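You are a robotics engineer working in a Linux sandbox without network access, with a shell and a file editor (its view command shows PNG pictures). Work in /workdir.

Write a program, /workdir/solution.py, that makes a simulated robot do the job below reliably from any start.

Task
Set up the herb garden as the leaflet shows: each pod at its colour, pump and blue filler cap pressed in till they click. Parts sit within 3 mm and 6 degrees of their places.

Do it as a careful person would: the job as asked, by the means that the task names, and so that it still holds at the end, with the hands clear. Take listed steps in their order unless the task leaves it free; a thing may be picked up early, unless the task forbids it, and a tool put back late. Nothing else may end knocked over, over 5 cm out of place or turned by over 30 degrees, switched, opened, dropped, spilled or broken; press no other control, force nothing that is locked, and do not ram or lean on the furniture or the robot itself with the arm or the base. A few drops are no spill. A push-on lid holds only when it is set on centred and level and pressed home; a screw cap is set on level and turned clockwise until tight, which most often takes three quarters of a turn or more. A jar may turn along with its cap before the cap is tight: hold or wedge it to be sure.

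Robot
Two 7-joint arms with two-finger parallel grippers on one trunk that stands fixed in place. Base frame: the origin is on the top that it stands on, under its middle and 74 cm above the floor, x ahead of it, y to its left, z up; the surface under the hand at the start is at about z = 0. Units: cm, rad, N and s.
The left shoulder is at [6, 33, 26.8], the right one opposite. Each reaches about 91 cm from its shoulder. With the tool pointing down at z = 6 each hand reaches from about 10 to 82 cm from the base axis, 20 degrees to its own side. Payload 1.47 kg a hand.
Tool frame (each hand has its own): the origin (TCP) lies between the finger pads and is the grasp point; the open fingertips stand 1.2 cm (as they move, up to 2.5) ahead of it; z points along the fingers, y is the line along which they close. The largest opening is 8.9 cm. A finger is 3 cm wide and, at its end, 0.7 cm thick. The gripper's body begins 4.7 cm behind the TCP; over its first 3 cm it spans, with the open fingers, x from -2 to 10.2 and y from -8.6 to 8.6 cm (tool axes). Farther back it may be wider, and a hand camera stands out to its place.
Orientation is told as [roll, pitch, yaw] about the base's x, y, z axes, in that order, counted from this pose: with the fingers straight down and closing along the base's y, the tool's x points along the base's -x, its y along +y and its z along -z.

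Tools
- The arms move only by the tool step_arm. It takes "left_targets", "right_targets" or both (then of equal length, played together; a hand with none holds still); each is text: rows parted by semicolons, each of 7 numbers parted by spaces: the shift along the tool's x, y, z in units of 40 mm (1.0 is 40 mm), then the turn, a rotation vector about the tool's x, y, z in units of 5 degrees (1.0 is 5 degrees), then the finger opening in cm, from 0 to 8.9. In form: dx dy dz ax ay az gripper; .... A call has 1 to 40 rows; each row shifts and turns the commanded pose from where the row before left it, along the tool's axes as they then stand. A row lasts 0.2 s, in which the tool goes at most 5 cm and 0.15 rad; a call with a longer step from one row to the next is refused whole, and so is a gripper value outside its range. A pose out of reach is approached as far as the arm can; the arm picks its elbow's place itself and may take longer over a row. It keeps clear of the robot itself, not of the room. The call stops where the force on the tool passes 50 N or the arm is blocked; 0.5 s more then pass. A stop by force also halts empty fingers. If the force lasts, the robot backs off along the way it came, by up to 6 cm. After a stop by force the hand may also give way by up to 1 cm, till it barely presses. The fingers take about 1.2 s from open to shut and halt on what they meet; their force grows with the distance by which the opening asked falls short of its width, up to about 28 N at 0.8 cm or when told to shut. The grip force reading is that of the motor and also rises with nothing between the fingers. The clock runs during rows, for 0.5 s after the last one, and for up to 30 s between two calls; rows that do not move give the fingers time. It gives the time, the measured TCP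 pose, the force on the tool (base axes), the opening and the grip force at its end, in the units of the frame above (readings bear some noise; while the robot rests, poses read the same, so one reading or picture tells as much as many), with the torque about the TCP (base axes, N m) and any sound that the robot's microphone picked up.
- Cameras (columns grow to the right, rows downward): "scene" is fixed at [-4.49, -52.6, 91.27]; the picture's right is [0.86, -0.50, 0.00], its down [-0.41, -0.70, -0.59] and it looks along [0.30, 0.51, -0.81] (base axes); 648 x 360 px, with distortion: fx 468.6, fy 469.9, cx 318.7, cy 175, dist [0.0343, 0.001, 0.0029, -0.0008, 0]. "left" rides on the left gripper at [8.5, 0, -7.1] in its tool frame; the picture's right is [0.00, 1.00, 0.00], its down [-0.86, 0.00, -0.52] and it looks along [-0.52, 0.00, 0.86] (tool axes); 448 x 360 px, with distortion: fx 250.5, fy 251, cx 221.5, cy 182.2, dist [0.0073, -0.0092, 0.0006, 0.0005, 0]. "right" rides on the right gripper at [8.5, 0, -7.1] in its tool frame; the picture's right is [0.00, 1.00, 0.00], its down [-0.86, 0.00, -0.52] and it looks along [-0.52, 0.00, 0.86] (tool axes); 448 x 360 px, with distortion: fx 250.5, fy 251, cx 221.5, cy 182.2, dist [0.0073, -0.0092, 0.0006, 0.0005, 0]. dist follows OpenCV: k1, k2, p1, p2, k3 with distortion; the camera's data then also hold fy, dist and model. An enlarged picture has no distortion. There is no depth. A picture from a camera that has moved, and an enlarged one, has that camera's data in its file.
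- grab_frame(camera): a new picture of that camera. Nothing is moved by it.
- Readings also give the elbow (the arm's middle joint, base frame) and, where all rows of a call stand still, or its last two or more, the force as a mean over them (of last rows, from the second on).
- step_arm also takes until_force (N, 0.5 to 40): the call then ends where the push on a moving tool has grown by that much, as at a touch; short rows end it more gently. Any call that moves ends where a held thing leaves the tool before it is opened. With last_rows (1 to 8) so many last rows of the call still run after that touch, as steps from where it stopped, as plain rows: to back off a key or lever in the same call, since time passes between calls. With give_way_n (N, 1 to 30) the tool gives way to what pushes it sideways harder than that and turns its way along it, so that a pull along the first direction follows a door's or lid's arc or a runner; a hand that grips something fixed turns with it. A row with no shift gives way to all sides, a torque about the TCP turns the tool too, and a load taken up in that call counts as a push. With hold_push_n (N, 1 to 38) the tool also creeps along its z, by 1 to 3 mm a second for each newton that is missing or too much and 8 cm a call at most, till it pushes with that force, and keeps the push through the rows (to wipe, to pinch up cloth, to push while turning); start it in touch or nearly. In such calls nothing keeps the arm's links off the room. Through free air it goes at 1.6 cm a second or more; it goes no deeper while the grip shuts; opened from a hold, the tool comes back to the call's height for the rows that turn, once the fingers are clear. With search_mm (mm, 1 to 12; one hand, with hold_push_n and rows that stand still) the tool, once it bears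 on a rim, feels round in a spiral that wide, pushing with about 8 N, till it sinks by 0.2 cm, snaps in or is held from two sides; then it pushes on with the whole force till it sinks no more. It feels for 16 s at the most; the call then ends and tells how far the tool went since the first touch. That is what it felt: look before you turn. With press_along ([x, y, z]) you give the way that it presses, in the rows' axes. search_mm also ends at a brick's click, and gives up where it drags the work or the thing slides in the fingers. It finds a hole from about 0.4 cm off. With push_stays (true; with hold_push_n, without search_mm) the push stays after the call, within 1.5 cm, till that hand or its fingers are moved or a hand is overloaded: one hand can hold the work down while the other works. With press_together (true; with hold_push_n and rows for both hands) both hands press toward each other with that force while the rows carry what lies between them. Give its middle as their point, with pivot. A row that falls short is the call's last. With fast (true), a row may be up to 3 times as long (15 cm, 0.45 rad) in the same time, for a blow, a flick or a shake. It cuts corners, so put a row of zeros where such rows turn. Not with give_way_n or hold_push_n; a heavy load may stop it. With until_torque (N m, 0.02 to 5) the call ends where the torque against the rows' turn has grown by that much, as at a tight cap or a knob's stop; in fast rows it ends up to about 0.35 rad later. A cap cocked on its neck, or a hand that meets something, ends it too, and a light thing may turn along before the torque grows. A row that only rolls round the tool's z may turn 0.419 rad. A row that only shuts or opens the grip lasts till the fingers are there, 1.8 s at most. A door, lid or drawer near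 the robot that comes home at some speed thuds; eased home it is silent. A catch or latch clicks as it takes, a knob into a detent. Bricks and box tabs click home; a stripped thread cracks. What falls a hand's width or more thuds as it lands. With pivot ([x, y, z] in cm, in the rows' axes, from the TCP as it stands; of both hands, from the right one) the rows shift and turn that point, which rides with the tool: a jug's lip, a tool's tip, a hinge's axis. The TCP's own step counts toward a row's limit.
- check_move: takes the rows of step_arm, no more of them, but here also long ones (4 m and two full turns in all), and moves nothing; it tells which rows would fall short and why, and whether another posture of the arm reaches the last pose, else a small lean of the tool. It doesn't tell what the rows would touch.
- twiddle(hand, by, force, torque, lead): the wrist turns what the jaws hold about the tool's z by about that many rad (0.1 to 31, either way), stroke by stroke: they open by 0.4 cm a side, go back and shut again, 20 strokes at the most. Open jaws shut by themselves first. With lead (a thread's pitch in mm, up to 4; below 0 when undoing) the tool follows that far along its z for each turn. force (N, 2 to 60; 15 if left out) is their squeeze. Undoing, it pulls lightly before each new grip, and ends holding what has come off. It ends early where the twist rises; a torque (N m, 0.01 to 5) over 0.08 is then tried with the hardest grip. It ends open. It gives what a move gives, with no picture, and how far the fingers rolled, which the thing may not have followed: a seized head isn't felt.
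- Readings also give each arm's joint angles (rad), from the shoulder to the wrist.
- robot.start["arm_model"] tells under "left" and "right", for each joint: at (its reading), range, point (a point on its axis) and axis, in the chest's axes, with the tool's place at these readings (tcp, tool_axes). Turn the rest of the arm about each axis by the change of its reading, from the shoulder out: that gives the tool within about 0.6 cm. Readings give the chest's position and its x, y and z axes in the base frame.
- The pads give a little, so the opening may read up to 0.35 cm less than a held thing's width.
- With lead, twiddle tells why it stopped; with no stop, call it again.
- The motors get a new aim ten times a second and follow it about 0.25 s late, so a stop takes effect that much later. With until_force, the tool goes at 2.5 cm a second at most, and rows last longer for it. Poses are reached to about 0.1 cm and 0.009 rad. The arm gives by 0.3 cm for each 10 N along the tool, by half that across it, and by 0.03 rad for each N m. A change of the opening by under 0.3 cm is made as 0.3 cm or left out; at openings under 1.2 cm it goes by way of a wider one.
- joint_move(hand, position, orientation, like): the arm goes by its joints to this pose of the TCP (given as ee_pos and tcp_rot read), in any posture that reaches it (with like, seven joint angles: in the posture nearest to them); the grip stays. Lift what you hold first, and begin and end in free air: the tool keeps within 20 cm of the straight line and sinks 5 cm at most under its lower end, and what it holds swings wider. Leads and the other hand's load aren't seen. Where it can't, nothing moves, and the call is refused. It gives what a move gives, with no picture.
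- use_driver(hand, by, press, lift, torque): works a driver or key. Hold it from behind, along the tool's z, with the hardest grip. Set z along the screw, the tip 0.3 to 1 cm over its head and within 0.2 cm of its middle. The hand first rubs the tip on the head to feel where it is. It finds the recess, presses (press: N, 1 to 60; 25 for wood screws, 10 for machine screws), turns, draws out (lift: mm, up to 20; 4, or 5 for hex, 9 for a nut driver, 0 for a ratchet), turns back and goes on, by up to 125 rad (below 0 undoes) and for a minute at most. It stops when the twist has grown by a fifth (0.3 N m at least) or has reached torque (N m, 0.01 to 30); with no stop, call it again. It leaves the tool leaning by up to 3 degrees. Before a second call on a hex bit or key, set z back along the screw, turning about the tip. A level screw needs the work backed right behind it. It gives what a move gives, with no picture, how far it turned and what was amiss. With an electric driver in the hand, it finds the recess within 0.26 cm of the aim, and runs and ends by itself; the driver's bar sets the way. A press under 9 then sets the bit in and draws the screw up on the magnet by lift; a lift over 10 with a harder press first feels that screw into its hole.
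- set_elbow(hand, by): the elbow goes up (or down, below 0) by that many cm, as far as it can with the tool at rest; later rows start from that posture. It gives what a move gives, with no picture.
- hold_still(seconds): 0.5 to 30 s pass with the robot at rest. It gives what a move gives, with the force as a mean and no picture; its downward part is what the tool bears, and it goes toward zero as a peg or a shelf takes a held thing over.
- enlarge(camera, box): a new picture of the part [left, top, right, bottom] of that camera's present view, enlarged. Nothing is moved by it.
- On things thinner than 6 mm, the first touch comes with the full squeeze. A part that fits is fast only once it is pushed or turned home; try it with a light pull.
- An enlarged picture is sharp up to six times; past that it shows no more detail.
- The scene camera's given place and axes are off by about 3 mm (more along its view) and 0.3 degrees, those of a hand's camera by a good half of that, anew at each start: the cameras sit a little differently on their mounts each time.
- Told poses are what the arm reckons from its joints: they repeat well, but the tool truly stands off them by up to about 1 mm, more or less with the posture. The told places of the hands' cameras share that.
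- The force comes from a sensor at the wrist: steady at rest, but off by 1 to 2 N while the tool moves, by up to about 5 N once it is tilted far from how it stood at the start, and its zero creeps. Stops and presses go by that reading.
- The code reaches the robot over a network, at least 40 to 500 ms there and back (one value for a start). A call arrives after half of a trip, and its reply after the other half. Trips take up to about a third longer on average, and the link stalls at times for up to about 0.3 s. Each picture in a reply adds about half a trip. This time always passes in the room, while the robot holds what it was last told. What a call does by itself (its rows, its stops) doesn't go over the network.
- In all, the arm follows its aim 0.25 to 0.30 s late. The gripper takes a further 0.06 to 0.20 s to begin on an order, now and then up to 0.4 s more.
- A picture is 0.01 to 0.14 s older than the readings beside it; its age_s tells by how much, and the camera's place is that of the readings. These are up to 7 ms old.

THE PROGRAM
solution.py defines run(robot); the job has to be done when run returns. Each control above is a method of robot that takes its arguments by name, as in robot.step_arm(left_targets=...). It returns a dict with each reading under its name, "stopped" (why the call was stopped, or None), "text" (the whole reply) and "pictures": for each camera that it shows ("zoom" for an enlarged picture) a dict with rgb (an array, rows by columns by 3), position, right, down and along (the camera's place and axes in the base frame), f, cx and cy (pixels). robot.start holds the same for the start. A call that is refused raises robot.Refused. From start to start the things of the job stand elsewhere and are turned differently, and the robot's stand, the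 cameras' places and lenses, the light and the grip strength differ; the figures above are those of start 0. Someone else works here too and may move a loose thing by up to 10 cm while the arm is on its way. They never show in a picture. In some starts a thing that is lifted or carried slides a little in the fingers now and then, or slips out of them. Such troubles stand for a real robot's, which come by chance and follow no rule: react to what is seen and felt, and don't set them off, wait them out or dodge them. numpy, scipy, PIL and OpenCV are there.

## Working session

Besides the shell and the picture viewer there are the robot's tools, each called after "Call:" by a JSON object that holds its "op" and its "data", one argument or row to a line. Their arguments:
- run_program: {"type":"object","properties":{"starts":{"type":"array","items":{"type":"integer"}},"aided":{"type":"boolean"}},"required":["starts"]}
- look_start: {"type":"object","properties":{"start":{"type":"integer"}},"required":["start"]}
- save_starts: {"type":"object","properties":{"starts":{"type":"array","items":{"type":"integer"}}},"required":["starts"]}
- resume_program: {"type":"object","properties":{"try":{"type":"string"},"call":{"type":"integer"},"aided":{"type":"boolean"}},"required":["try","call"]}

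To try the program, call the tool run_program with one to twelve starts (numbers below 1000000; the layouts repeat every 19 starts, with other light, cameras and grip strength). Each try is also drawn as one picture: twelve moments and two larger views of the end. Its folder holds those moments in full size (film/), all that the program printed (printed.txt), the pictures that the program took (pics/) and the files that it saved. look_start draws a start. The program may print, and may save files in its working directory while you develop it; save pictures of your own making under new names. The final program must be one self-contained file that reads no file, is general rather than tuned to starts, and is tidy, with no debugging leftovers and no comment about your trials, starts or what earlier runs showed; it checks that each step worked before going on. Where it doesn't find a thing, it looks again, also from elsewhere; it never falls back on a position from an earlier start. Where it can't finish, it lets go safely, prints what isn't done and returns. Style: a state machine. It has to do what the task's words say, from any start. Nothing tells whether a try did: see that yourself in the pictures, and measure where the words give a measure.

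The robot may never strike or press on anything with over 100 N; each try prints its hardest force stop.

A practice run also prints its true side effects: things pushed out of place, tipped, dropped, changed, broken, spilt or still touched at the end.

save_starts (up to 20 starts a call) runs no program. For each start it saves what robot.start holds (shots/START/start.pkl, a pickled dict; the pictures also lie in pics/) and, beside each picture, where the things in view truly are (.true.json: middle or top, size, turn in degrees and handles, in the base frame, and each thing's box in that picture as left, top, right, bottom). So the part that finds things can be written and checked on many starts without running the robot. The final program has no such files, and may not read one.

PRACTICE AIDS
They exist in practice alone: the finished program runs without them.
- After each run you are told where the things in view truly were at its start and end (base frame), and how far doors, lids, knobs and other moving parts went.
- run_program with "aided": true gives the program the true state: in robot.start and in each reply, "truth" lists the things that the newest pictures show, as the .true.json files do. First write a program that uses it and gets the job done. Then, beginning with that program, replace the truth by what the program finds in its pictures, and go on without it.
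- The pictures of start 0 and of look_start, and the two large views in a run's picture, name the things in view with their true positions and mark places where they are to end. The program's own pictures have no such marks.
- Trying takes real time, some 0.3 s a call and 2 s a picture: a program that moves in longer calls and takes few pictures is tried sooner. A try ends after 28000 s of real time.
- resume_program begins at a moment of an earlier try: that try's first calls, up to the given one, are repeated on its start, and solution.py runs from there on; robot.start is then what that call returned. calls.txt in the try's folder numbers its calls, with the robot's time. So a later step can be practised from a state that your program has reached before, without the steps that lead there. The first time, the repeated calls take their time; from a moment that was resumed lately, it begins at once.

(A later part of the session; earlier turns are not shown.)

```bash
cd /workdir/dev; cat src/e_things.py
```

```text
# ---------------------------------------------------------------- the things and where they are

SURE = 0.3
LIKELY = 0.17
UPRIGHT, LYING, INVERTED = 0.0, np.pi / 2, np.pi

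Target = collections.namedtuple("Target", "pose cost")


class Thing:
    """Something on the table: how it looks, how it may rest, and where it was last seen."""

    def __init__(self, name, shape, cues, rests=(), falls=(), turns=1, perch=0.0, hold=None):
        """cues: colours, with the sizes of their spots. rests, falls: the tilts (degrees about x and y) at which
        it may be found as laid out and after a fall. turns: in how many ways it looks alike, 0 if it is round.
        perch: about how high it is propped up. hold: the middle of the pads' contact, how far the fingertips
        reach past that, and its widths along y and x."""
        self.name, self.shape, self.cues, self.turns, self.perch, self.hold = name, shape, cues, turns, perch, hold
        self.rests, self.falls = ([Rotation.from_euler("xy", angles, degrees=True).as_matrix() for angles in group]
                                  for group in ([(0, 0), *rests], falls))
        self.middle = (shape.skin.min(0) + shape.skin.max(0)) / 2
        self.radius = np.linalg.norm(shape.skin - self.middle, axis=1).max()
        self.pose, self.lost_at, self.failures = None, [], 0
        self.placed = self.upset = False

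    def lose(self):
        self.lost_at.append(self.centre())
        self.pose, self.upset = None, True

    def centre(self):
        return carry(self.pose, self.middle)

    def box(self):
        return carry(self.pose, corners(self.shape.skin))

    def attitudes(self):
        """The ways it may be turned at rest: a list of them for each tilt."""
        count = int(2 * np.pi * self.radius / max(1.2 * self.shape.step, 0.8))
        for rest in self.rests + self.falls * self.upset:
            alike = 1 if abs(rest[2, 2]) < 0.999 else self.turns or count
            yield [turn(UP * yaw) @ rest for yaw in np.arange(0, count / alike) * 2 * np.pi / count]

    def resting(self, axes, view, pixel, floor):
        """The pose in which it rests on the floor with its upper part at the pixel."""
        levels = (self.shape.skin - self.middle) @ axes[2]
        z = floor + self.perch - levels.min()
        middle = view.point_at(pixel, z + 0.6 * levels.max())
        return frame([*middle[:2], z] - axes @ self.middle, axes)

    def turned(self, pose, axes):
        """The pose, turned about the thing's middle."""
        middle = carry(pose, self.middle)
        return frame(middle, axes) @ shifted(pose, -middle)

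    def usualness(self, pose):
        """1 for an upright pose; less for a tilted one, and least if the thing cannot rest so."""
        oddness = min(abs(tilt_of(pose) - tilt_of(rest)) for rest in self.rests + self.falls)
        return np.interp(oddness, (0.3, 0.6), (1, 0.7)) * np.interp(tilt_of(pose), (0.1, 0.3, 2, 3), (1, 0.93, 0.93, 0.8))

    def alternatives(self, pose):
        """The pose, and the other attitudes in its place that may be mistaken for it."""
        if self.turns:
            return [pose, pose @ upright((0, 0, 0), np.pi / 2)][:self.turns]
        return [pose, *(self.turned(pose, axes @ pose[:3, :3].T) for axes in itertools.chain(*self.attitudes()))]

    def doubt(self, level=False):
        """How far a fit may take it from a rough pose."""
        lean = 0.001 if level or not self.perch else max(0.2 / max(self.radius - 3, 1), 0.1 * self.upset)
        return 0.5, 0.5, 0.5 if self.perch else 0.002, lean, lean, 0.15

    def merit(self, pose, views):
        """How well the views bear out the thing at this pose, from 0 to 1."""
        edges, colours = rate(self.shape, pose, views)
        alike = np.concatenate([colour_around(self.shape, pose, view, next(iter(self.cues))) for view in views])
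        ribs = 1.4 * ribs_agree(self.shape, pose, views) if self.shape.ribs else 1
        return edges * ribs * (0.3 + 0.7 * colours) * (1 - 0.6 * alike.sum() / max(len(alike), 1))

    def fit(self, poses, views):
        """The best of the fits from the poses, with its merit."""
        spreads = (0.6, 0.3, 0.15, 0.07) if self.radius > 10 else (0.3, 0.15, 0.07)
        fits = [refine(self.shape, pose, views, self.doubt(), spreads=spreads) for pose in poses]
        return best((self.merit(pose, views) * self.usualness(pose), pose) for pose in fits)

    def settle(self, pose, views, propped):
        """Take the closest fit near the pose; what leans a little stands upright unless something props it up."""
        _, pose = self.fit(self.alternatives(pose), views)
        pose = refine(self.shape, pose, views, self.doubt(), spreads=(0.1, 0.06, 0.04))
        if tilt_of(pose) < (0.3 if propped else 1.1) / self.radius:
            pose = self.turned(pose, turn_between(pose[:3, 2], UP))
            pose = refine(self.shape, pose, views, self.doubt(level=True), spreads=(0.1, 0.06, 0.04))
        self.pose = pose

    def candidates(self, view, pixels, floor):
        """Poses in which it may be resting at the pixels, the likeliest first."""
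        found = []
        for pixel, attitudes in itertools.product(pixels, self.attitudes()):
            poses = [self.resting(axes, view, pixel, floor) for axes in attitudes]
            poses = match(self.shape, poses, view, 0.9 * self.radius, 4 if self.upset and self.radius < 6 else 2)
            if self.radius > 6:
                swings = [turn(UP * shift / self.radius) for shift in np.arange(-1.5, 1.6, 0.5)]
                poses = [match(self.shape, [self.turned(pose, swing) for swing in swings], view, 3, 1)[0]
                         for pose in [*poses, poses[0] @ upright((0, 0, 0), np.pi)]]
            found.append(self.fit(poses, [view]))
        return [pose for _, pose in sorted(found, key=lambda pair: -pair[0])]


def best(pairs):
    return max(pairs, key=lambda pair: pair[0], default=(0, None))


def on_table(points):
    return (points[..., 0] > 2) & (points[..., 0] < 75) & (np.abs(points[..., 1]) < 68)


def spots(view, colour, size, z):
    """Pixels where the colour stands out over about size cm in free places at height z, the clearest first."""
    small = view.reduced(size / 8 * view.focal / (view.eye[2] - z))
    like = small.colour(colour).copy()
    rows, columns = np.nonzero(like > 0.05)
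    points = small.point_at(np.c_[columns, rows], z)
    like[rows, columns] *= on_table(points) & view.shows(points)
    like = cv2.GaussianBlur(like, (0, 0), 2.5) - 0.9 * cv2.GaussianBlur(like, (0, 0), 7)
    rows, columns = np.nonzero((like >= cv2.dilate(like, np.ones((7, 7)))) & (like > 0.05))
    order = np.argsort(-like[rows, columns])[:4 if size > 6 else 5]
    return view.project(small.point_at(np.c_[columns, rows][order], z))[0]


def leaflet_poses(views):
    """The leaflet faces the robot from behind the work: white above its lower edge, table before and beside it."""
    sheet = carry(LEAFLET_LEAN, grid(np.linspace(-20, 20, 11), (0.5, 8.8), 0))
    around = np.vstack([grid(-1, np.linspace(-20, 20, 11), 0), carry(LEAFLET_LEAN, grid((-22, 22), (1, 4, 7, 10), 0))])
    places, found = grid(np.arange(36, 72, 0.7), np.arange(-36, 36, 1.0), 0), []
    for yaw in np.arange(-0.5, 0.5, 0.04):
        score = 0
        for view in views:
            for points, sign in ((sheet, 1), (around, -1)):
                pixels, _ = view.project(places[:, None] + points @ turn(UP * yaw).T)
                score = score + sign * sample(view.colour("white"), pixels).mean(1)
        found.append((score.max(), upright(places[score.argmax()], yaw)))
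    return [pose for _, pose in sorted(found, key=lambda pair: -pair[0])[:5]]


class World:
    """Everything on the table, as far as it has been seen."""

    def __init__(self, bases):
        self.stand = stand_shape(bases)
        self.table = Shape(50).box((-50, 150), span(150), (-10, 0))
        self.leaflet = Thing("leaflet", leaflet_shape(), {"white": 0})
        self.tank = Thing("tank", tank_shape(), {"white": 14})
        self.pod_board = Thing("pod board", pod_board_shape(), {"board": 0})
        self.lamp_board = Thing("lamp board", lamp_board_shape(), {"board": 0})
        leaning = np.vstack([circle(20, 0, 8), circle(42, 0, 4)])[:, :2]
        self.deck = Thing("deck", deck_shape(), {"grey": 12}, [], leaning, 1, 1.0, ((0, HANDLE_Y, 1.7), 0.8, (1.2,)))
        self.hood = Thing("hood", hood_shape(), {"white": 9}, [], leaning, 1, 1.2, ((0, 0, 2.3), 0.45, (2.2,)))
        self.post = Thing("post", post_shape(), {"grey": 4}, [], [(90, 0), (0, 90), (55, 0), (0, 55), (20, 0), (0, 20)], 2, 0.6,
                          ((0, 0, 9.8), 1.2, (1.8, 2.8)))
        self.pump = Thing("pump", pump_shape(), {"grey": 4.5, "blue": 1.2}, [(90, 0), (76, 0), (104, 0), (90, 14), (90, -14)],
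                          [(0, 90)], 2, 0.6, ((0, 0, 2.6), 0.6, (2.8, 4.0)))
        self.cap = Thing("cap", cap_shape(), {"blue": 2.8}, [(45, 0), (90, 0)], [(180, 0)], 0, 0.5, ((0, 0, 1.35), 0.45, (2.8,)))
        self.pods = [Thing(colour + " pod", pod_shape(colour), {colour: 4}, [], [(72, 0), (180, 0)], 0, 0.7,
                           ((0, 0, 3.3), 0.3, (4.0,))) for colour in HOLES]
        self.cones = [Thing("cone", cone_shape(), {"peat": 2.6}, [], [(85, 0), (180, 0)], 0, 0.7, ((0, 0, 3.8), 0.5, (2.3,)))
                      for _ in HOLES]
        self.domes = [Thing("dome", dome_shape(), {"glass": 4}, [(17, 0)], [(90, 0), (180, 0)], 0, 0.6, ((0, 0, 1.3), 0.6, (3.95,)))
                      for _ in HOLES]
        self.things = [self.tank, self.leaflet, self.deck, self.hood, self.lamp_board, *self.pods, self.pod_board,
                       self.cap, self.pump, self.post, *self.cones, *self.domes]
        self.tank.placed = True
        self.overviews = []

    def around(self, *but):
        """All known solids but those of the given things."""
        shape = Shape().fill(self.stand)
        for thing in self.things:
            if thing.pose is not None and thing not in but:
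                shape.fill(thing.shape, thing.pose)
        return shape

    def obstacles(self, *but):
        return self.around(*but).fill(self.table)

    def block(self, views, *but):
        others = self.around(*but)
        for view in views:
            view.blockers = Shape().fill(others).fill(view.hand)

    def hints(self, thing, views):
        """Where a thing is to be expected from those that it holds or is held by."""
        if thing is self.leaflet:
            _, pose = thing.fit(leaflet_poses(views), views)
            return [pose @ frame([0, slide, 0]) for slide in range(-20, 21)]
        if thing is self.post and self.lamp_board.pose is not None:
            return [self.lamp_board.pose @ frame(POST_HOLDER)]
        if thing is self.lamp_board:
            return [upright(carry(part.pose, offset) * [1, 1, 0], split(part.pose[:3, :3])[0])
                    for part, offset in ((self.hood, HOOD_TO_BOARD), (self.deck, DECK_TO_BOARD)) if part.pose is not None]
        if thing is self.pod_board:
            pairs = [(x, pod.centre()) for x, pod in zip(POD_HOLDERS, self.pods) if pod.pose is not None]
            return [upright(a * [1, 1, 0], np.arctan2(*(b - a)[1::-1])) @ frame([-x, -POD_ROW, 0])
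                    for (x, a), (_, b) in itertools.combinations(pairs, 2)]
        return []

    def plausible(self, thing, pose, views):
        """How far to trust a find: it has to be well in view, to rest on something and to take no other's room."""
        shown = min(1.0, max(share_shown(thing.shape, pose, view) for view in views) / 0.6) ** 2
        if thing.pose is None and sum(np.linalg.norm((carry(pose, thing.middle) - place)[:2]) < 2 for place in thing.lost_at) > 1:
            shown *= 0.5
        if thing.hold is None or thing.placed:
            return shown if thing is not self.leaflet else 1.0
        foot = np.array([[*carry(pose, thing.middle)[:2], carry(pose, thing.shape.skin)[:, 2].min()]])
        support = 1.0 if -1.0 < foot[0, 2] < 2.0 else 0.8 if len(self.around(thing).distances(foot, 0.45 * thing.radius)) else 0.4
        core = thing.middle + np.outer(np.linspace(-0.4, 0.4, 25), UP * np.ptp(thing.shape.skin[:, 2]))
        others = self.around(thing, self.pod_board, self.lamp_board, *self.pods * (thing in self.cones + self.domes))
        crowded = len(others.distances(carry(pose, core), -0.1))
        return shown * (0.4 if crowded else support)

    def search(self, thing, views, floors=(0.0,), hints=(), ignore=()):
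        """The likeliest pose of the thing in the views, with its merit."""
        self.block(views, thing, *ignore)
        hints = [*hints, *self.hints(thing, views)]
        hints += [match(thing.shape, [pose], view, 1.5, 1)[0] for pose in hints[:1] for view in views]
        found = [thing.fit(hints, views)] if hints else []
        for view, floor in itertools.product(views, floors):
            self.block([view], thing, self.pod_board, *ignore)
            pixels = [pixel for colour, size in thing.cues.items() if size
                      for pixel in spots(view, colour, size, floor + thing.perch + 1.5)]
            if floor > 2 and not thing.placed:
                pixels = [pixel for pixel in pixels if len(self.around(thing).distances(view.point_at(pixel, floor)[None], thing.radius))]
            self.block([view], thing, *ignore)
            found += [thing.fit([pose], views) for pose in thing.candidates(view, pixels, floor)[:3]]

        def trust(pose):
            expected = any(np.linalg.norm(carry(pose - hint, thing.middle)[:2]) < 1.5 for hint in hints)
            return self.plausible(thing, pose, views) * (3 if not any(thing.cues.values()) else 1.3 if expected else 1)

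        return best((score * trust(pose), pose) for score, pose in found)

    def floors(self, thing):
        """The heights, beyond its usual perch, at which to look for a thing."""
        return (-thing.perch, 0.1, TANK_TOP) if thing.upset else (0.0,)

    def missing(self):
        return [thing for thing in self.things if thing.pose is None]

    def find_missing(self, views, least):
        for thing in self.missing():
            score, pose = self.search(thing, views, self.floors(thing))
            if score > least:
                thing.pose = pose

    def take_stock(self, views):
        """Forget the loose things that the wide views show to be gone, and find those that are missing."""
        self.overviews = self.overviews[-2:] + views if len(views) > 1 else self.overviews + views
        for thing in self.things:
            if thing.pose is not None and thing.hold and not thing.placed:
                self.block(views, thing)
                clear = [view for view in views if share_shown(thing.shape, thing.pose, view) > 0.8]
                if clear and thing.fit([thing.pose], clear)[0] < LIKELY:
                    thing.lose()
        self.find_missing(views, SURE)

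    def free_rests(self, thing, tilt, base):
        """Poses in which the thing can rest at this tilt on the bare table within easy reach of an arm's base."""
        places, around = grid(np.arange(14, 56, 2.0), np.arange(-44, 57, 2.0), 0), self.around(thing)
        room = heights(around.planes, places + 0.3 * UP).max(0).min(0)
        bare, open_ground = (np.max([sample(view.colour("table"), view.project(places[:, None] + circle(radius, 0, 12))[0])
                                     for view in self.overviews], 0).mean(1) for radius in (3, 9))
        costs = ((np.linalg.norm(places - base, axis=1) - 36) / 16) ** 2 + np.abs(places[:, 1]) / 50 + 4 / np.maximum(room, 0.1)
        costs = np.where((room > 4) & (bare > 0.6), costs + 2 * (1 - open_ground), np.inf)
        targets, rests = [], [turn(axis * tilt) for axis in circle(1, 0, 4 if tilt == LYING else 1)]
        for _ in range(8):
            place, cost = places[costs.argmin()], costs.min()
            costs[np.linalg.norm(places - place, axis=1) < 7] = np.inf
            for rest, yaw in itertools.product(rests, np.arange(12) * np.pi / 6):
                axes = levelled(self.tank.pose)[:3, :3] @ turn(UP * yaw) @ rest
                pose = frame(place - axes @ thing.middle * [1, 1, 0] - UP * (thing.shape.skin @ axes[2]).min(), axes)
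                if cost < np.inf and not len(around.distances(carry(pose, thing.shape.skin), 1.0)):
                    targets.append(Target(pose, cost + 0.2 * abs(wrap(yaw)) * (thing.turns == 1)))
        return targets

    def props_up(self, thing, pose):
        """Whether something beside the thing's middle stands higher than the ground under it."""
        *middle, top = carry(pose, thing.middle)
        planes = self.around(thing).planes
        under, beside = ([heights(planes, circle(radius, z, 24, middle)).max(0).min(0) < 0 for z in np.arange(0.4, top, 0.7)]
                         for radius in (0.3, 0.85 * thing.radius))
        return any(outer.any() and not inner.all() for inner, outer in zip(under, beside))

    def settle(self, thing, pose, views):
        self.block(views, thing)
        thing.settle(pose, views, thing.radius > 10 or self.props_up(thing, pose))

    def find(self, thing, views):
        """Find the thing anywhere in close views; tell whether it is there."""
        score, pose = self.search(thing, views, self.floors(thing), [thing.pose])
        if score > SURE:
            self.settle(thing, pose, views)
        return score > SURE

    def confirm(self, thing, views):
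        """Fit the thing to all the views if the newest shows it where it was taken to be; tell whether it does."""
        self.block(views, thing)
        _, pose = thing.fit([thing.pose, *match(thing.shape, [thing.pose], views[-1], 1.0, 1)], views[-1:])
        self.settle(thing, thing.fit([thing.pose, pose], views)[1], views)
        first, newest = (thing.merit(refine(thing.shape, thing.pose, [view], (0.1, 0.1, 0.1, 0.002, 0.002, 0.002)), [view])
                         for view in (views[0], views[-1]))
        return newest > max(0.8 * SURE, 0.4 * first)

    def find_seated(self, thing, seat, view):
        """How the thing stands at its seat, or None if the view does not show it there."""
        self.block([view], thing)
        pose = refine(thing.shape, seat, [view], (0.2, 0.2, 0.05, 0.02, 0.02, 0.05))
        rival, _ = thing.fit(thing.alternatives(shifted(seat, 0.5 * UP)), [view])
        return pose if thing.merit(pose, [view]) > max(LIKELY, 0.75 * rival) else None

    def garden(self):
        """The tank with what has been put on it, and the one of these things by which it is best seen."""
        return [thing for thing in self.things if thing.placed], self.deck if self.deck.placed else self.tank

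    def move_garden(self, anchor, pose):
        motion = upright([*pose[:2, 3], anchor.pose[2, 3]], split(pose[:3, :3])[0]) @ inverse(levelled(anchor.pose))
        for thing in self.garden()[0]:
            thing.pose = motion @ thing.pose

    def follow_garden(self, view, anchor):
        """Correct the garden's place by the edges of one of its things; tell whether the view bears it out."""
        self.block([view], anchor)
        starts = [anchor.pose, *(match(anchor.shape, [anchor.pose], view, reach, 1)[0] for reach in (1.5, 10))]
        fits = [refine(anchor.shape, pose, [view], (0.3, 0.3, 0.002, 0.001, 0.001, 0.02)) for pose in starts]
        score, pose = best((rate(anchor.shape, pose, [view])[0] * weight, pose) for pose, weight in zip(fits, (0.75, 0.68, 0.6)))
        if score > SURE:
            self.move_garden(anchor, pose)
        return score > SURE

    def adjust_garden(self, view, anchor):
        """Correct the garden's place a little, by as much of one of its things as a narrow view shows."""
        self.block([view], anchor)
        fits = [refine(anchor.shape, shifted(anchor.pose, shift), [view], (0.15, 0.15, 0.002, 0.001, 0.001, 0.004),
                       spreads=(0.15, 0.1, 0.06, 0.04, 0.03)) for shift in (0, *circle(0.3, 0, 4))]
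        score, pose = best((rate(anchor.shape, pose, [view])[0] * (1 - 0.3 * apart(pose, anchor.pose)[0]), pose) for pose in fits)
        if score > SURE:
            self.move_garden(anchor, pose)

    def find_garden(self, view):
        """Find the garden anywhere in the view; tell whether it is there."""
        things, anchor = self.garden()
        score, pose = self.search(anchor, [view], [anchor.pose[2, 3] - anchor.perch - 0.7 * (anchor is self.deck)],
                                  [anchor.pose], things)
        if score > LIKELY:
            self.move_garden(anchor, pose)
        return score > LIKELY and self.follow_garden(view, anchor)
```

```bash
cd /workdir/dev; cat src/f_plan.py
```

```text
# ---------------------------------------------------------------- finding a way for a hand

HOVER = 7.0
CRUISE = 13.0
SHOULDER = 26.8
MOST_LEAN = 1.2
FINGER_PLAYS = (1.6, 0.9, 0.55, 0.3)

Grip = collections.namedtuple("Grip", "pose width point cost")


class Slipped(Trouble):
    """The hand has lost what it held."""


def cheapest_first(options, quick_cost, slow_cost, count):
    """Costs with their options, in rising order; the slow part of a cost is only worked out where it matters."""
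    heap = [(quick_cost(option), False, k, option) for k, option in enumerate(options)]
    heapq.heapify(heap)
    while count and heap and heap[0][0] < np.inf:
        cost, whole, k, option = heapq.heappop(heap)
        if whole:
            count -= 1
            yield cost, option
        else:
            heapq.heappush(heap, (cost + slow_cost(option), True, k, option))


def crowding(obstacles, points):
    """A cost that grows as the points come near the obstacles and is infinite where they touch."""
    gaps = obstacles.distances(points, 1.5)
    return np.inf if (gaps < 0.08).any() else 0.12 * (1 / gaps - 1 / 1.5).sum()


def drawn_back(pose, distance=HOVER):
    return pose @ frame([0, 0, -distance])


def lifted(pose, skin, height):
    """The pose, raised as far as needed for all of the skin to be above the height."""
    return shifted(pose, UP * max(height - carry(pose, skin)[:, 2].min(), 0))


def above_table(pose, width):
    """Whether a hand at this pose points downward and is clear of the table."""
    return -pose[2, 2] > np.cos(MOST_LEAN) and (hand_skin(round(width, 1)) @ pose[2, :3]).min() + pose[2, 3] > 0


def grips_on(part):
    """The ways to hold a part as it lies, with the pads level and the fingers from above."""
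    point, bite, widths = part.hold
    if part.turns:
        sides = [(k * np.pi / 2, widths[k % 2]) for k in range(4) if k % 2 < len(widths)]
    else:
        level = np.arctan2(part.pose[2, 1], part.pose[2, 0])
        sides = [(level + k * np.pi / 12, widths[0]) for k in range(24)]
    for (yaw, width), pitch in itertools.product(sides, np.radians(np.arange(-135, 136, 15))):
        axes = tool_axes(yaw, pitch)
        _, closing, pointing = part.pose[2, :3] @ axes
        if abs(closing) < 0.45 and -pointing > np.cos(MOST_LEAN):
            for across, back in itertools.product((0, -0.35, 0.35, -0.7, 0.7) if pitch else (0,), (0, 0.5, 1) if pitch else (0,)):
                pose = frame(point, axes) @ frame([across, 0, bite * (1 - back) - finger_tip(width)])
                yield Grip(pose, width, point, 1.5 * pitch ** 2 + 0.5 * abs(across) + 0.5 * back + closing ** 2)


def rough_grips_on(part):
    """Holds across or along any part of its body, good enough to fetch a part out of a tight place."""
    ways = part.pose[:3, :3].T
    if not part.turns:
        ways = circle(1, 0, 12)[:6] @ ways if abs(ways[2, 2]) > 0.9 else np.array([ways[2], unit(np.cross(UP, ways[2]))])
    for closing, sign, lean in itertools.product(ways[np.abs(ways[:, 2]) < 0.45], (1, -1), np.radians(np.arange(-60, 61, 15))):
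        level = unit(np.cross(UP, closing))
        tool = np.array([sign * level, sign * closing, np.cross(level, closing)]).T @ turn([0, lean, 0])
        for across, bite in itertools.product(np.linspace(-2.4, 2.4, 9), (0.5, 0.15)):
            tips = inverse(part.pose) @ frame(part.centre(), tool) @ frame([across, 0, bite])
            skin = carry(inverse(tips), part.shape.skin)
            held = skin[(np.abs(skin[:, 0]) < 1.5) & (skin[:, 2] < 0)]
            if len(held) > 0.08 * len(skin) and (np.abs(held[:, 0]) < 1).any() and np.ptp(held[:, 1]) < 6:
                width, middle = np.ptp(held[:, 1]), (held.min(0) + held.max(0)) / 2
                yield Grip(tips @ frame([0, middle[1], -finger_tip(width)]), width, carry(tips, middle),
                           6 + lean ** 2 + 0.4 * abs(across) - bite)


class Hand(Arm):
    """An arm with its camera, which finds its way among the things on the table."""

    def __init__(self, robot, side, world):
        super().__init__(robot, side)
        self.world, self.eye = world, Eye(self)
        self.load = self.grip = None
        self.failed_at, self.clicked = [], False

    def send(self, rows, **options):
        reply = super().send(rows, **options)
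        self.clicked |= any(sound in str(reply.get("heard")) for sound in ("snap", "click"))
        if self.load:
            self.load.pose = self.pose @ inverse(self.grip.pose)
            if self.gap < self.grip.width - 0.6:
                raise Slipped(f"the {self.load.name} slipped out of the fingers")
        return reply

    def skin(self, part=None, grip=None):
        """Points on the hand and on the part that it holds, in the tool's frame."""
        held = [carry(inverse(grip.pose), part.shape.skin)] if part else []
        return np.vstack([hand_skin(6.0 if part else round(self.opening, 1)), *held])

    def strain(self, pose):
        """How awkward a pose is for the arm; those near one at which it has failed count as awkward."""
        lean, twist = np.arccos(np.clip(-pose[2, 2], -1, 1)), abs(self.twist(pose))
        wrist = carry(pose, [0, 0, -24])
        radius = np.linalg.norm((wrist - self.base)[:2])
        stretch = np.hypot(radius - 7.6, wrist[2] - SHOULDER)
        if lean > MOST_LEAN or radius < 14 or not 11 < stretch < 64:
            return np.inf
        excess = np.maximum([1.2 * (twist - 1.8), (15 - stretch) / 2.5, (stretch - 52) / 5, (20 - radius) / 3,
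                             8 * (-1.2 - self.outward * self.bearing(wrist))], 0)
        repeats = sum(distance < 6 and angle < 0.7 for distance, angle in (apart(pose, old) for old in self.failed_at))
        return lean ** 2 + excess @ excess + repeats

    def room(self, pose, width, obstacles):
        """The cost of standing at a pose with the fingers just clear of a part, and their best opening there."""
        costs = [crowding(obstacles, carry(pose, hand_skin(round(width + play, 1)))) for play in FINGER_PLAYS]
        opening = round(width + FINGER_PLAYS[np.argmin(costs)], 1)
        if min(costs) == np.inf or any(crowding(obstacles, carry(drawn_back(pose, distance), hand_skin(opening))) == np.inf
                                       for distance in (HOVER / 3, HOVER)):
            return np.inf, opening
        return min(costs), opening

    def make_room(self, pose, width):
        """Choose the opening that suits a pose; tell whether there is room for the fingers there."""
        cost, self.opening = self.room(pose, width, self.world.obstacles())
        return cost < np.inf

    def route(self, start, goal, skin, obstacles):
        """A way straight up, across at the lowest height that is clear, and straight down."""
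        levels = (29,) if self.world.leaflet.pose is None else (CRUISE, 17, 22, 29) if self.load else (17, 22, 29)
        for height in levels:
            first = lifted(start, skin, height)
            across = [lifted(pose, skin, height) for pose in self.swing(first, lifted(goal, skin, height))]
            if not any(len(obstacles.distances(carry(pose, skin) + leeway, 1.2)) for pose in across for leeway in circle(2.5, 0, 4)):
                break
        return [first, *across]

    def way_to(self, goal):
        return self.route(self.pose, goal, self.skin(self.load, self.grip), self.world.obstacles(self.load))

    def travel(self, goal):
        first, *across = self.way_to(goal)
        self.go([first, first, *across, across[-1], across[-1], goal], 3.5)

    def park(self):
        self.unwind()
        position = np.array([24, 52 * self.outward, HIGH])
        goal = frame(position, tool_axes(self.bearing(position) + np.pi - 1.5 * self.outward))
        if apart(self.pose, goal)[0] > 3:
            self.travel(goal)

    def look_at(self, point, distance, yaw=None, slant=0.0, but=None):
        """Bring the camera over a point, with a clear sight of it: at about this distance, yaw and slant."""
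        obstacles, others, mount = self.world.obstacles(self.load), self.world.around(but, self.load), self.eye.mount
        self.unwind()
        if not self.load:
            self.opening = OPEN
        views = []
        for farther, heading, pitch in itertools.product((0, 6, 12), np.arange(16) * np.pi / 8, (0.54, 0.27, 0, -0.3)):
            pose = frame(point, tool_axes(heading + (yaw or 0), pitch)) @ frame(-carry(mount, [0, 0, distance + farther]))
            turning = 0.15 * apart(pose, self.pose)[1] if yaw is None else 4 * abs(wrap(heading))
            views.append(Target(pose, farther / 10 + turning + (3 if yaw is None else 12) * abs(0.54 - slant - pitch)))

        def hindrance(view):
            hidden = others.hides(point + circle(1.5, 1, 8), carry(view.pose, mount[:3, 3]), 0)
            return np.inf if len(obstacles.distances(carry(view.pose, self.skin(self.load, self.grip)), 2)) else 3 * hidden.mean()

        for _, view in cheapest_first(views, lambda view: view.cost + self.strain(view.pose), hindrance, 12):
            if self.reaches([*self.way_to(view.pose), view.pose]):
                return self.travel(view.pose)
        raise Trouble(f"the {self.side} hand cannot bring its camera there")

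    def rests_for(self, part, tilt):
        """Free places for the part, dearer the harder it is to take it from there and turn it toward upright."""
        obstacles, targets = self.world.around(part), []
        pitch = {UPRIGHT: 0, LYING: 0.8, INVERTED: 2.6}[tilt]
        regrips = [frame(part.middle if tilt == INVERTED else part.hold[0], tool_axes(k * np.pi / 2, sign * pitch)) @ frame([0, 0, -3])
                   for k in range(4) for sign in (1, -1)]
        for pose, cost in self.world.free_rests(part, tilt, self.base):
            level = [pose @ regrip for regrip in regrips if abs((pose @ regrip)[2, 1]) < 0.2]
            for effort, _ in cheapest_first(level, self.strain, lambda tool: crowding(obstacles, carry(tool, hand_skin(6.0))), 1):
                targets += [Target(shifted(pose, UP * drop), cost + effort + 10 * drop) for drop in (0, 0.7)[:1 + (tilt == LYING)]]
        return targets

    def good_targets(self, part, grip, targets, count):
        """The targets at which the part can be let go from this grip, with their costs, the best first."""
        obstacles = self.world.obstacles(part)

        def room(target):
            around = Shape().fill(obstacles).fill(part.shape, target.pose)
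            return self.room(target.pose @ grip.pose, grip.width, around)[0]

        def ease(target):
            release = target.pose @ grip.pose
            return target.cost + self.strain(release) if above_table(release, grip.width) else np.inf

        return cheapest_first(targets, ease, room, count)

    def way_to_release(self, start, part, grip, target):
        release = target.pose @ grip.pose
        return [*self.route(start, release, self.skin(part, grip), self.world.obstacles(part)), release,
                drawn_back(release), lifted(drawn_back(release), hand_skin(6.0), CRUISE)]

    def good_grips(self, part, grips, targets):
        """The grips for which there is room both where the part is and at a target, with those targets, the best first."""
        obstacles, choices = self.world.obstacles(), []
        attitudes = {tuple(pose[2].round(2)): pose for pose, _ in targets}.values()
        grips = [grip for grip in grips if any(above_table(pose @ grip.pose, grip.width) for pose in attitudes)]
        for cost, grip in cheapest_first(grips, lambda grip: grip.cost + self.strain(part.pose @ grip.pose),
                                         lambda grip: self.room(part.pose @ grip.pose, grip.width, obstacles)[0], 80):
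            if all(apart(grip.pose, other.pose)[1] > 0.1 for _, other, _ in choices):
                choices += [(cost + more, grip, target) for more, target in self.good_targets(part, grip, targets, 2)]
            if len(choices) >= 16:
                break
        return [choice[1:] for choice in sorted(choices, key=lambda choice: choice[0])]

    def reachable_grip(self, part, choices):
        for grip, target in choices:
            pose = part.pose @ grip.pose
            if self.reaches([*self.way_to(drawn_back(pose)), drawn_back(pose), pose, *self.way_to_release(pose, part, grip, target)]):
                return grip
        return None

    def plan_target(self, targets):
        """The best target that the arm reaches with what it holds, or None."""
        targets = [Target(pose, cost + 0.2 * apart(pose, self.load.pose)[1]) for pose, cost in targets]
        return next((target for _, target in self.good_targets(self.load, self.grip, targets, 12)
                     if self.reaches(self.way_to_release(self.pose, self.load, self.grip, target))), None)

    def take(self, part, grip):
        """Close the fingers on the part; they bring it to their middle."""
        self.opening = 0.0
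        self.send(self.rest(2))
        if abs(self.gap - grip.width) > 0.45:
            raise Trouble(f"the fingers missed the {part.name}")
        held = inverse(self.pose) @ part.pose
        held[1, 3] -= carry(held, grip.point)[1]
        self.load, self.grip = part, grip._replace(pose=inverse(held))

    def measure_grip(self, view):
        """See how the part sits in the fingers, in which it may have slid or swung; tell whether it could be seen."""
        part, closing = self.load, self.pose[:3, 1]
        held = self.pose @ inverse(self.grip.pose)
        self.world.block([view], part)
        pivot, level = carry(held, self.grip.point), unit(np.cross(UP, closing))
        axes = np.array([level, closing, np.cross(level, closing)]).T
        stiff, loose, fits = (0.003,) * 3, (0.03, 0.04 if part.turns else 0.1, 0.03), []
        for slide, swing, play in [(0, 0, stiff), *itertools.product((0, 0.4, 0.8, -0.4), (0, -0.5, 0.5), [loose])]:
            guess = frame(pivot + slide * axes[:, 2], turn(closing * swing / part.radius)) @ frame(-pivot) @ held
            pose = refine(part.shape, guess, [view], (0.07, 0.04, 0.2, *play), axes)
            _, bearing, _, hits = edge_offsets(part.shape, pose, view, 0.05)
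            telling = np.maximum(1 - (bearing @ closing) ** 2, 0.1)
            moved, swung = apart(pose @ frame(self.grip.point), held @ frame(self.grip.point))
            likelihood = (0.88 if slide or swing else 1) - 0.1 * moved - 0.1 * swung * part.radius
            fits.append((likelihood * (hits @ telling) / (telling.sum() + 2), pose))
        score, pose = best(fits)
        if score > LIKELY:
            part.pose, self.grip = pose, self.grip._replace(pose=inverse(pose) @ self.pose)
        return score > LIKELY

    def push(self, *forces, **options):
        """Press down with one force after the other till something clicks, then ease off."""
        down = (-self.pose[2, :3]).tolist()
        for force in forces:
            if not self.clicked:
                self.send(self.rest(8), hold_push_n=force, press_along=down, **options)
        self.send(self.rest(8), hold_push_n=2, press_along=down)

    def let_go(self):
        """Open the fingers no wider than there is room for, and draw them back."""
        _, opening = self.room(self.pose, self.grip.width, self.world.obstacles())
        self.load = None
        self.set_opening(max(opening, self.gap + 0.4))
        self.go([self.pose, drawn_back(self.pose)], 1.5)
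```

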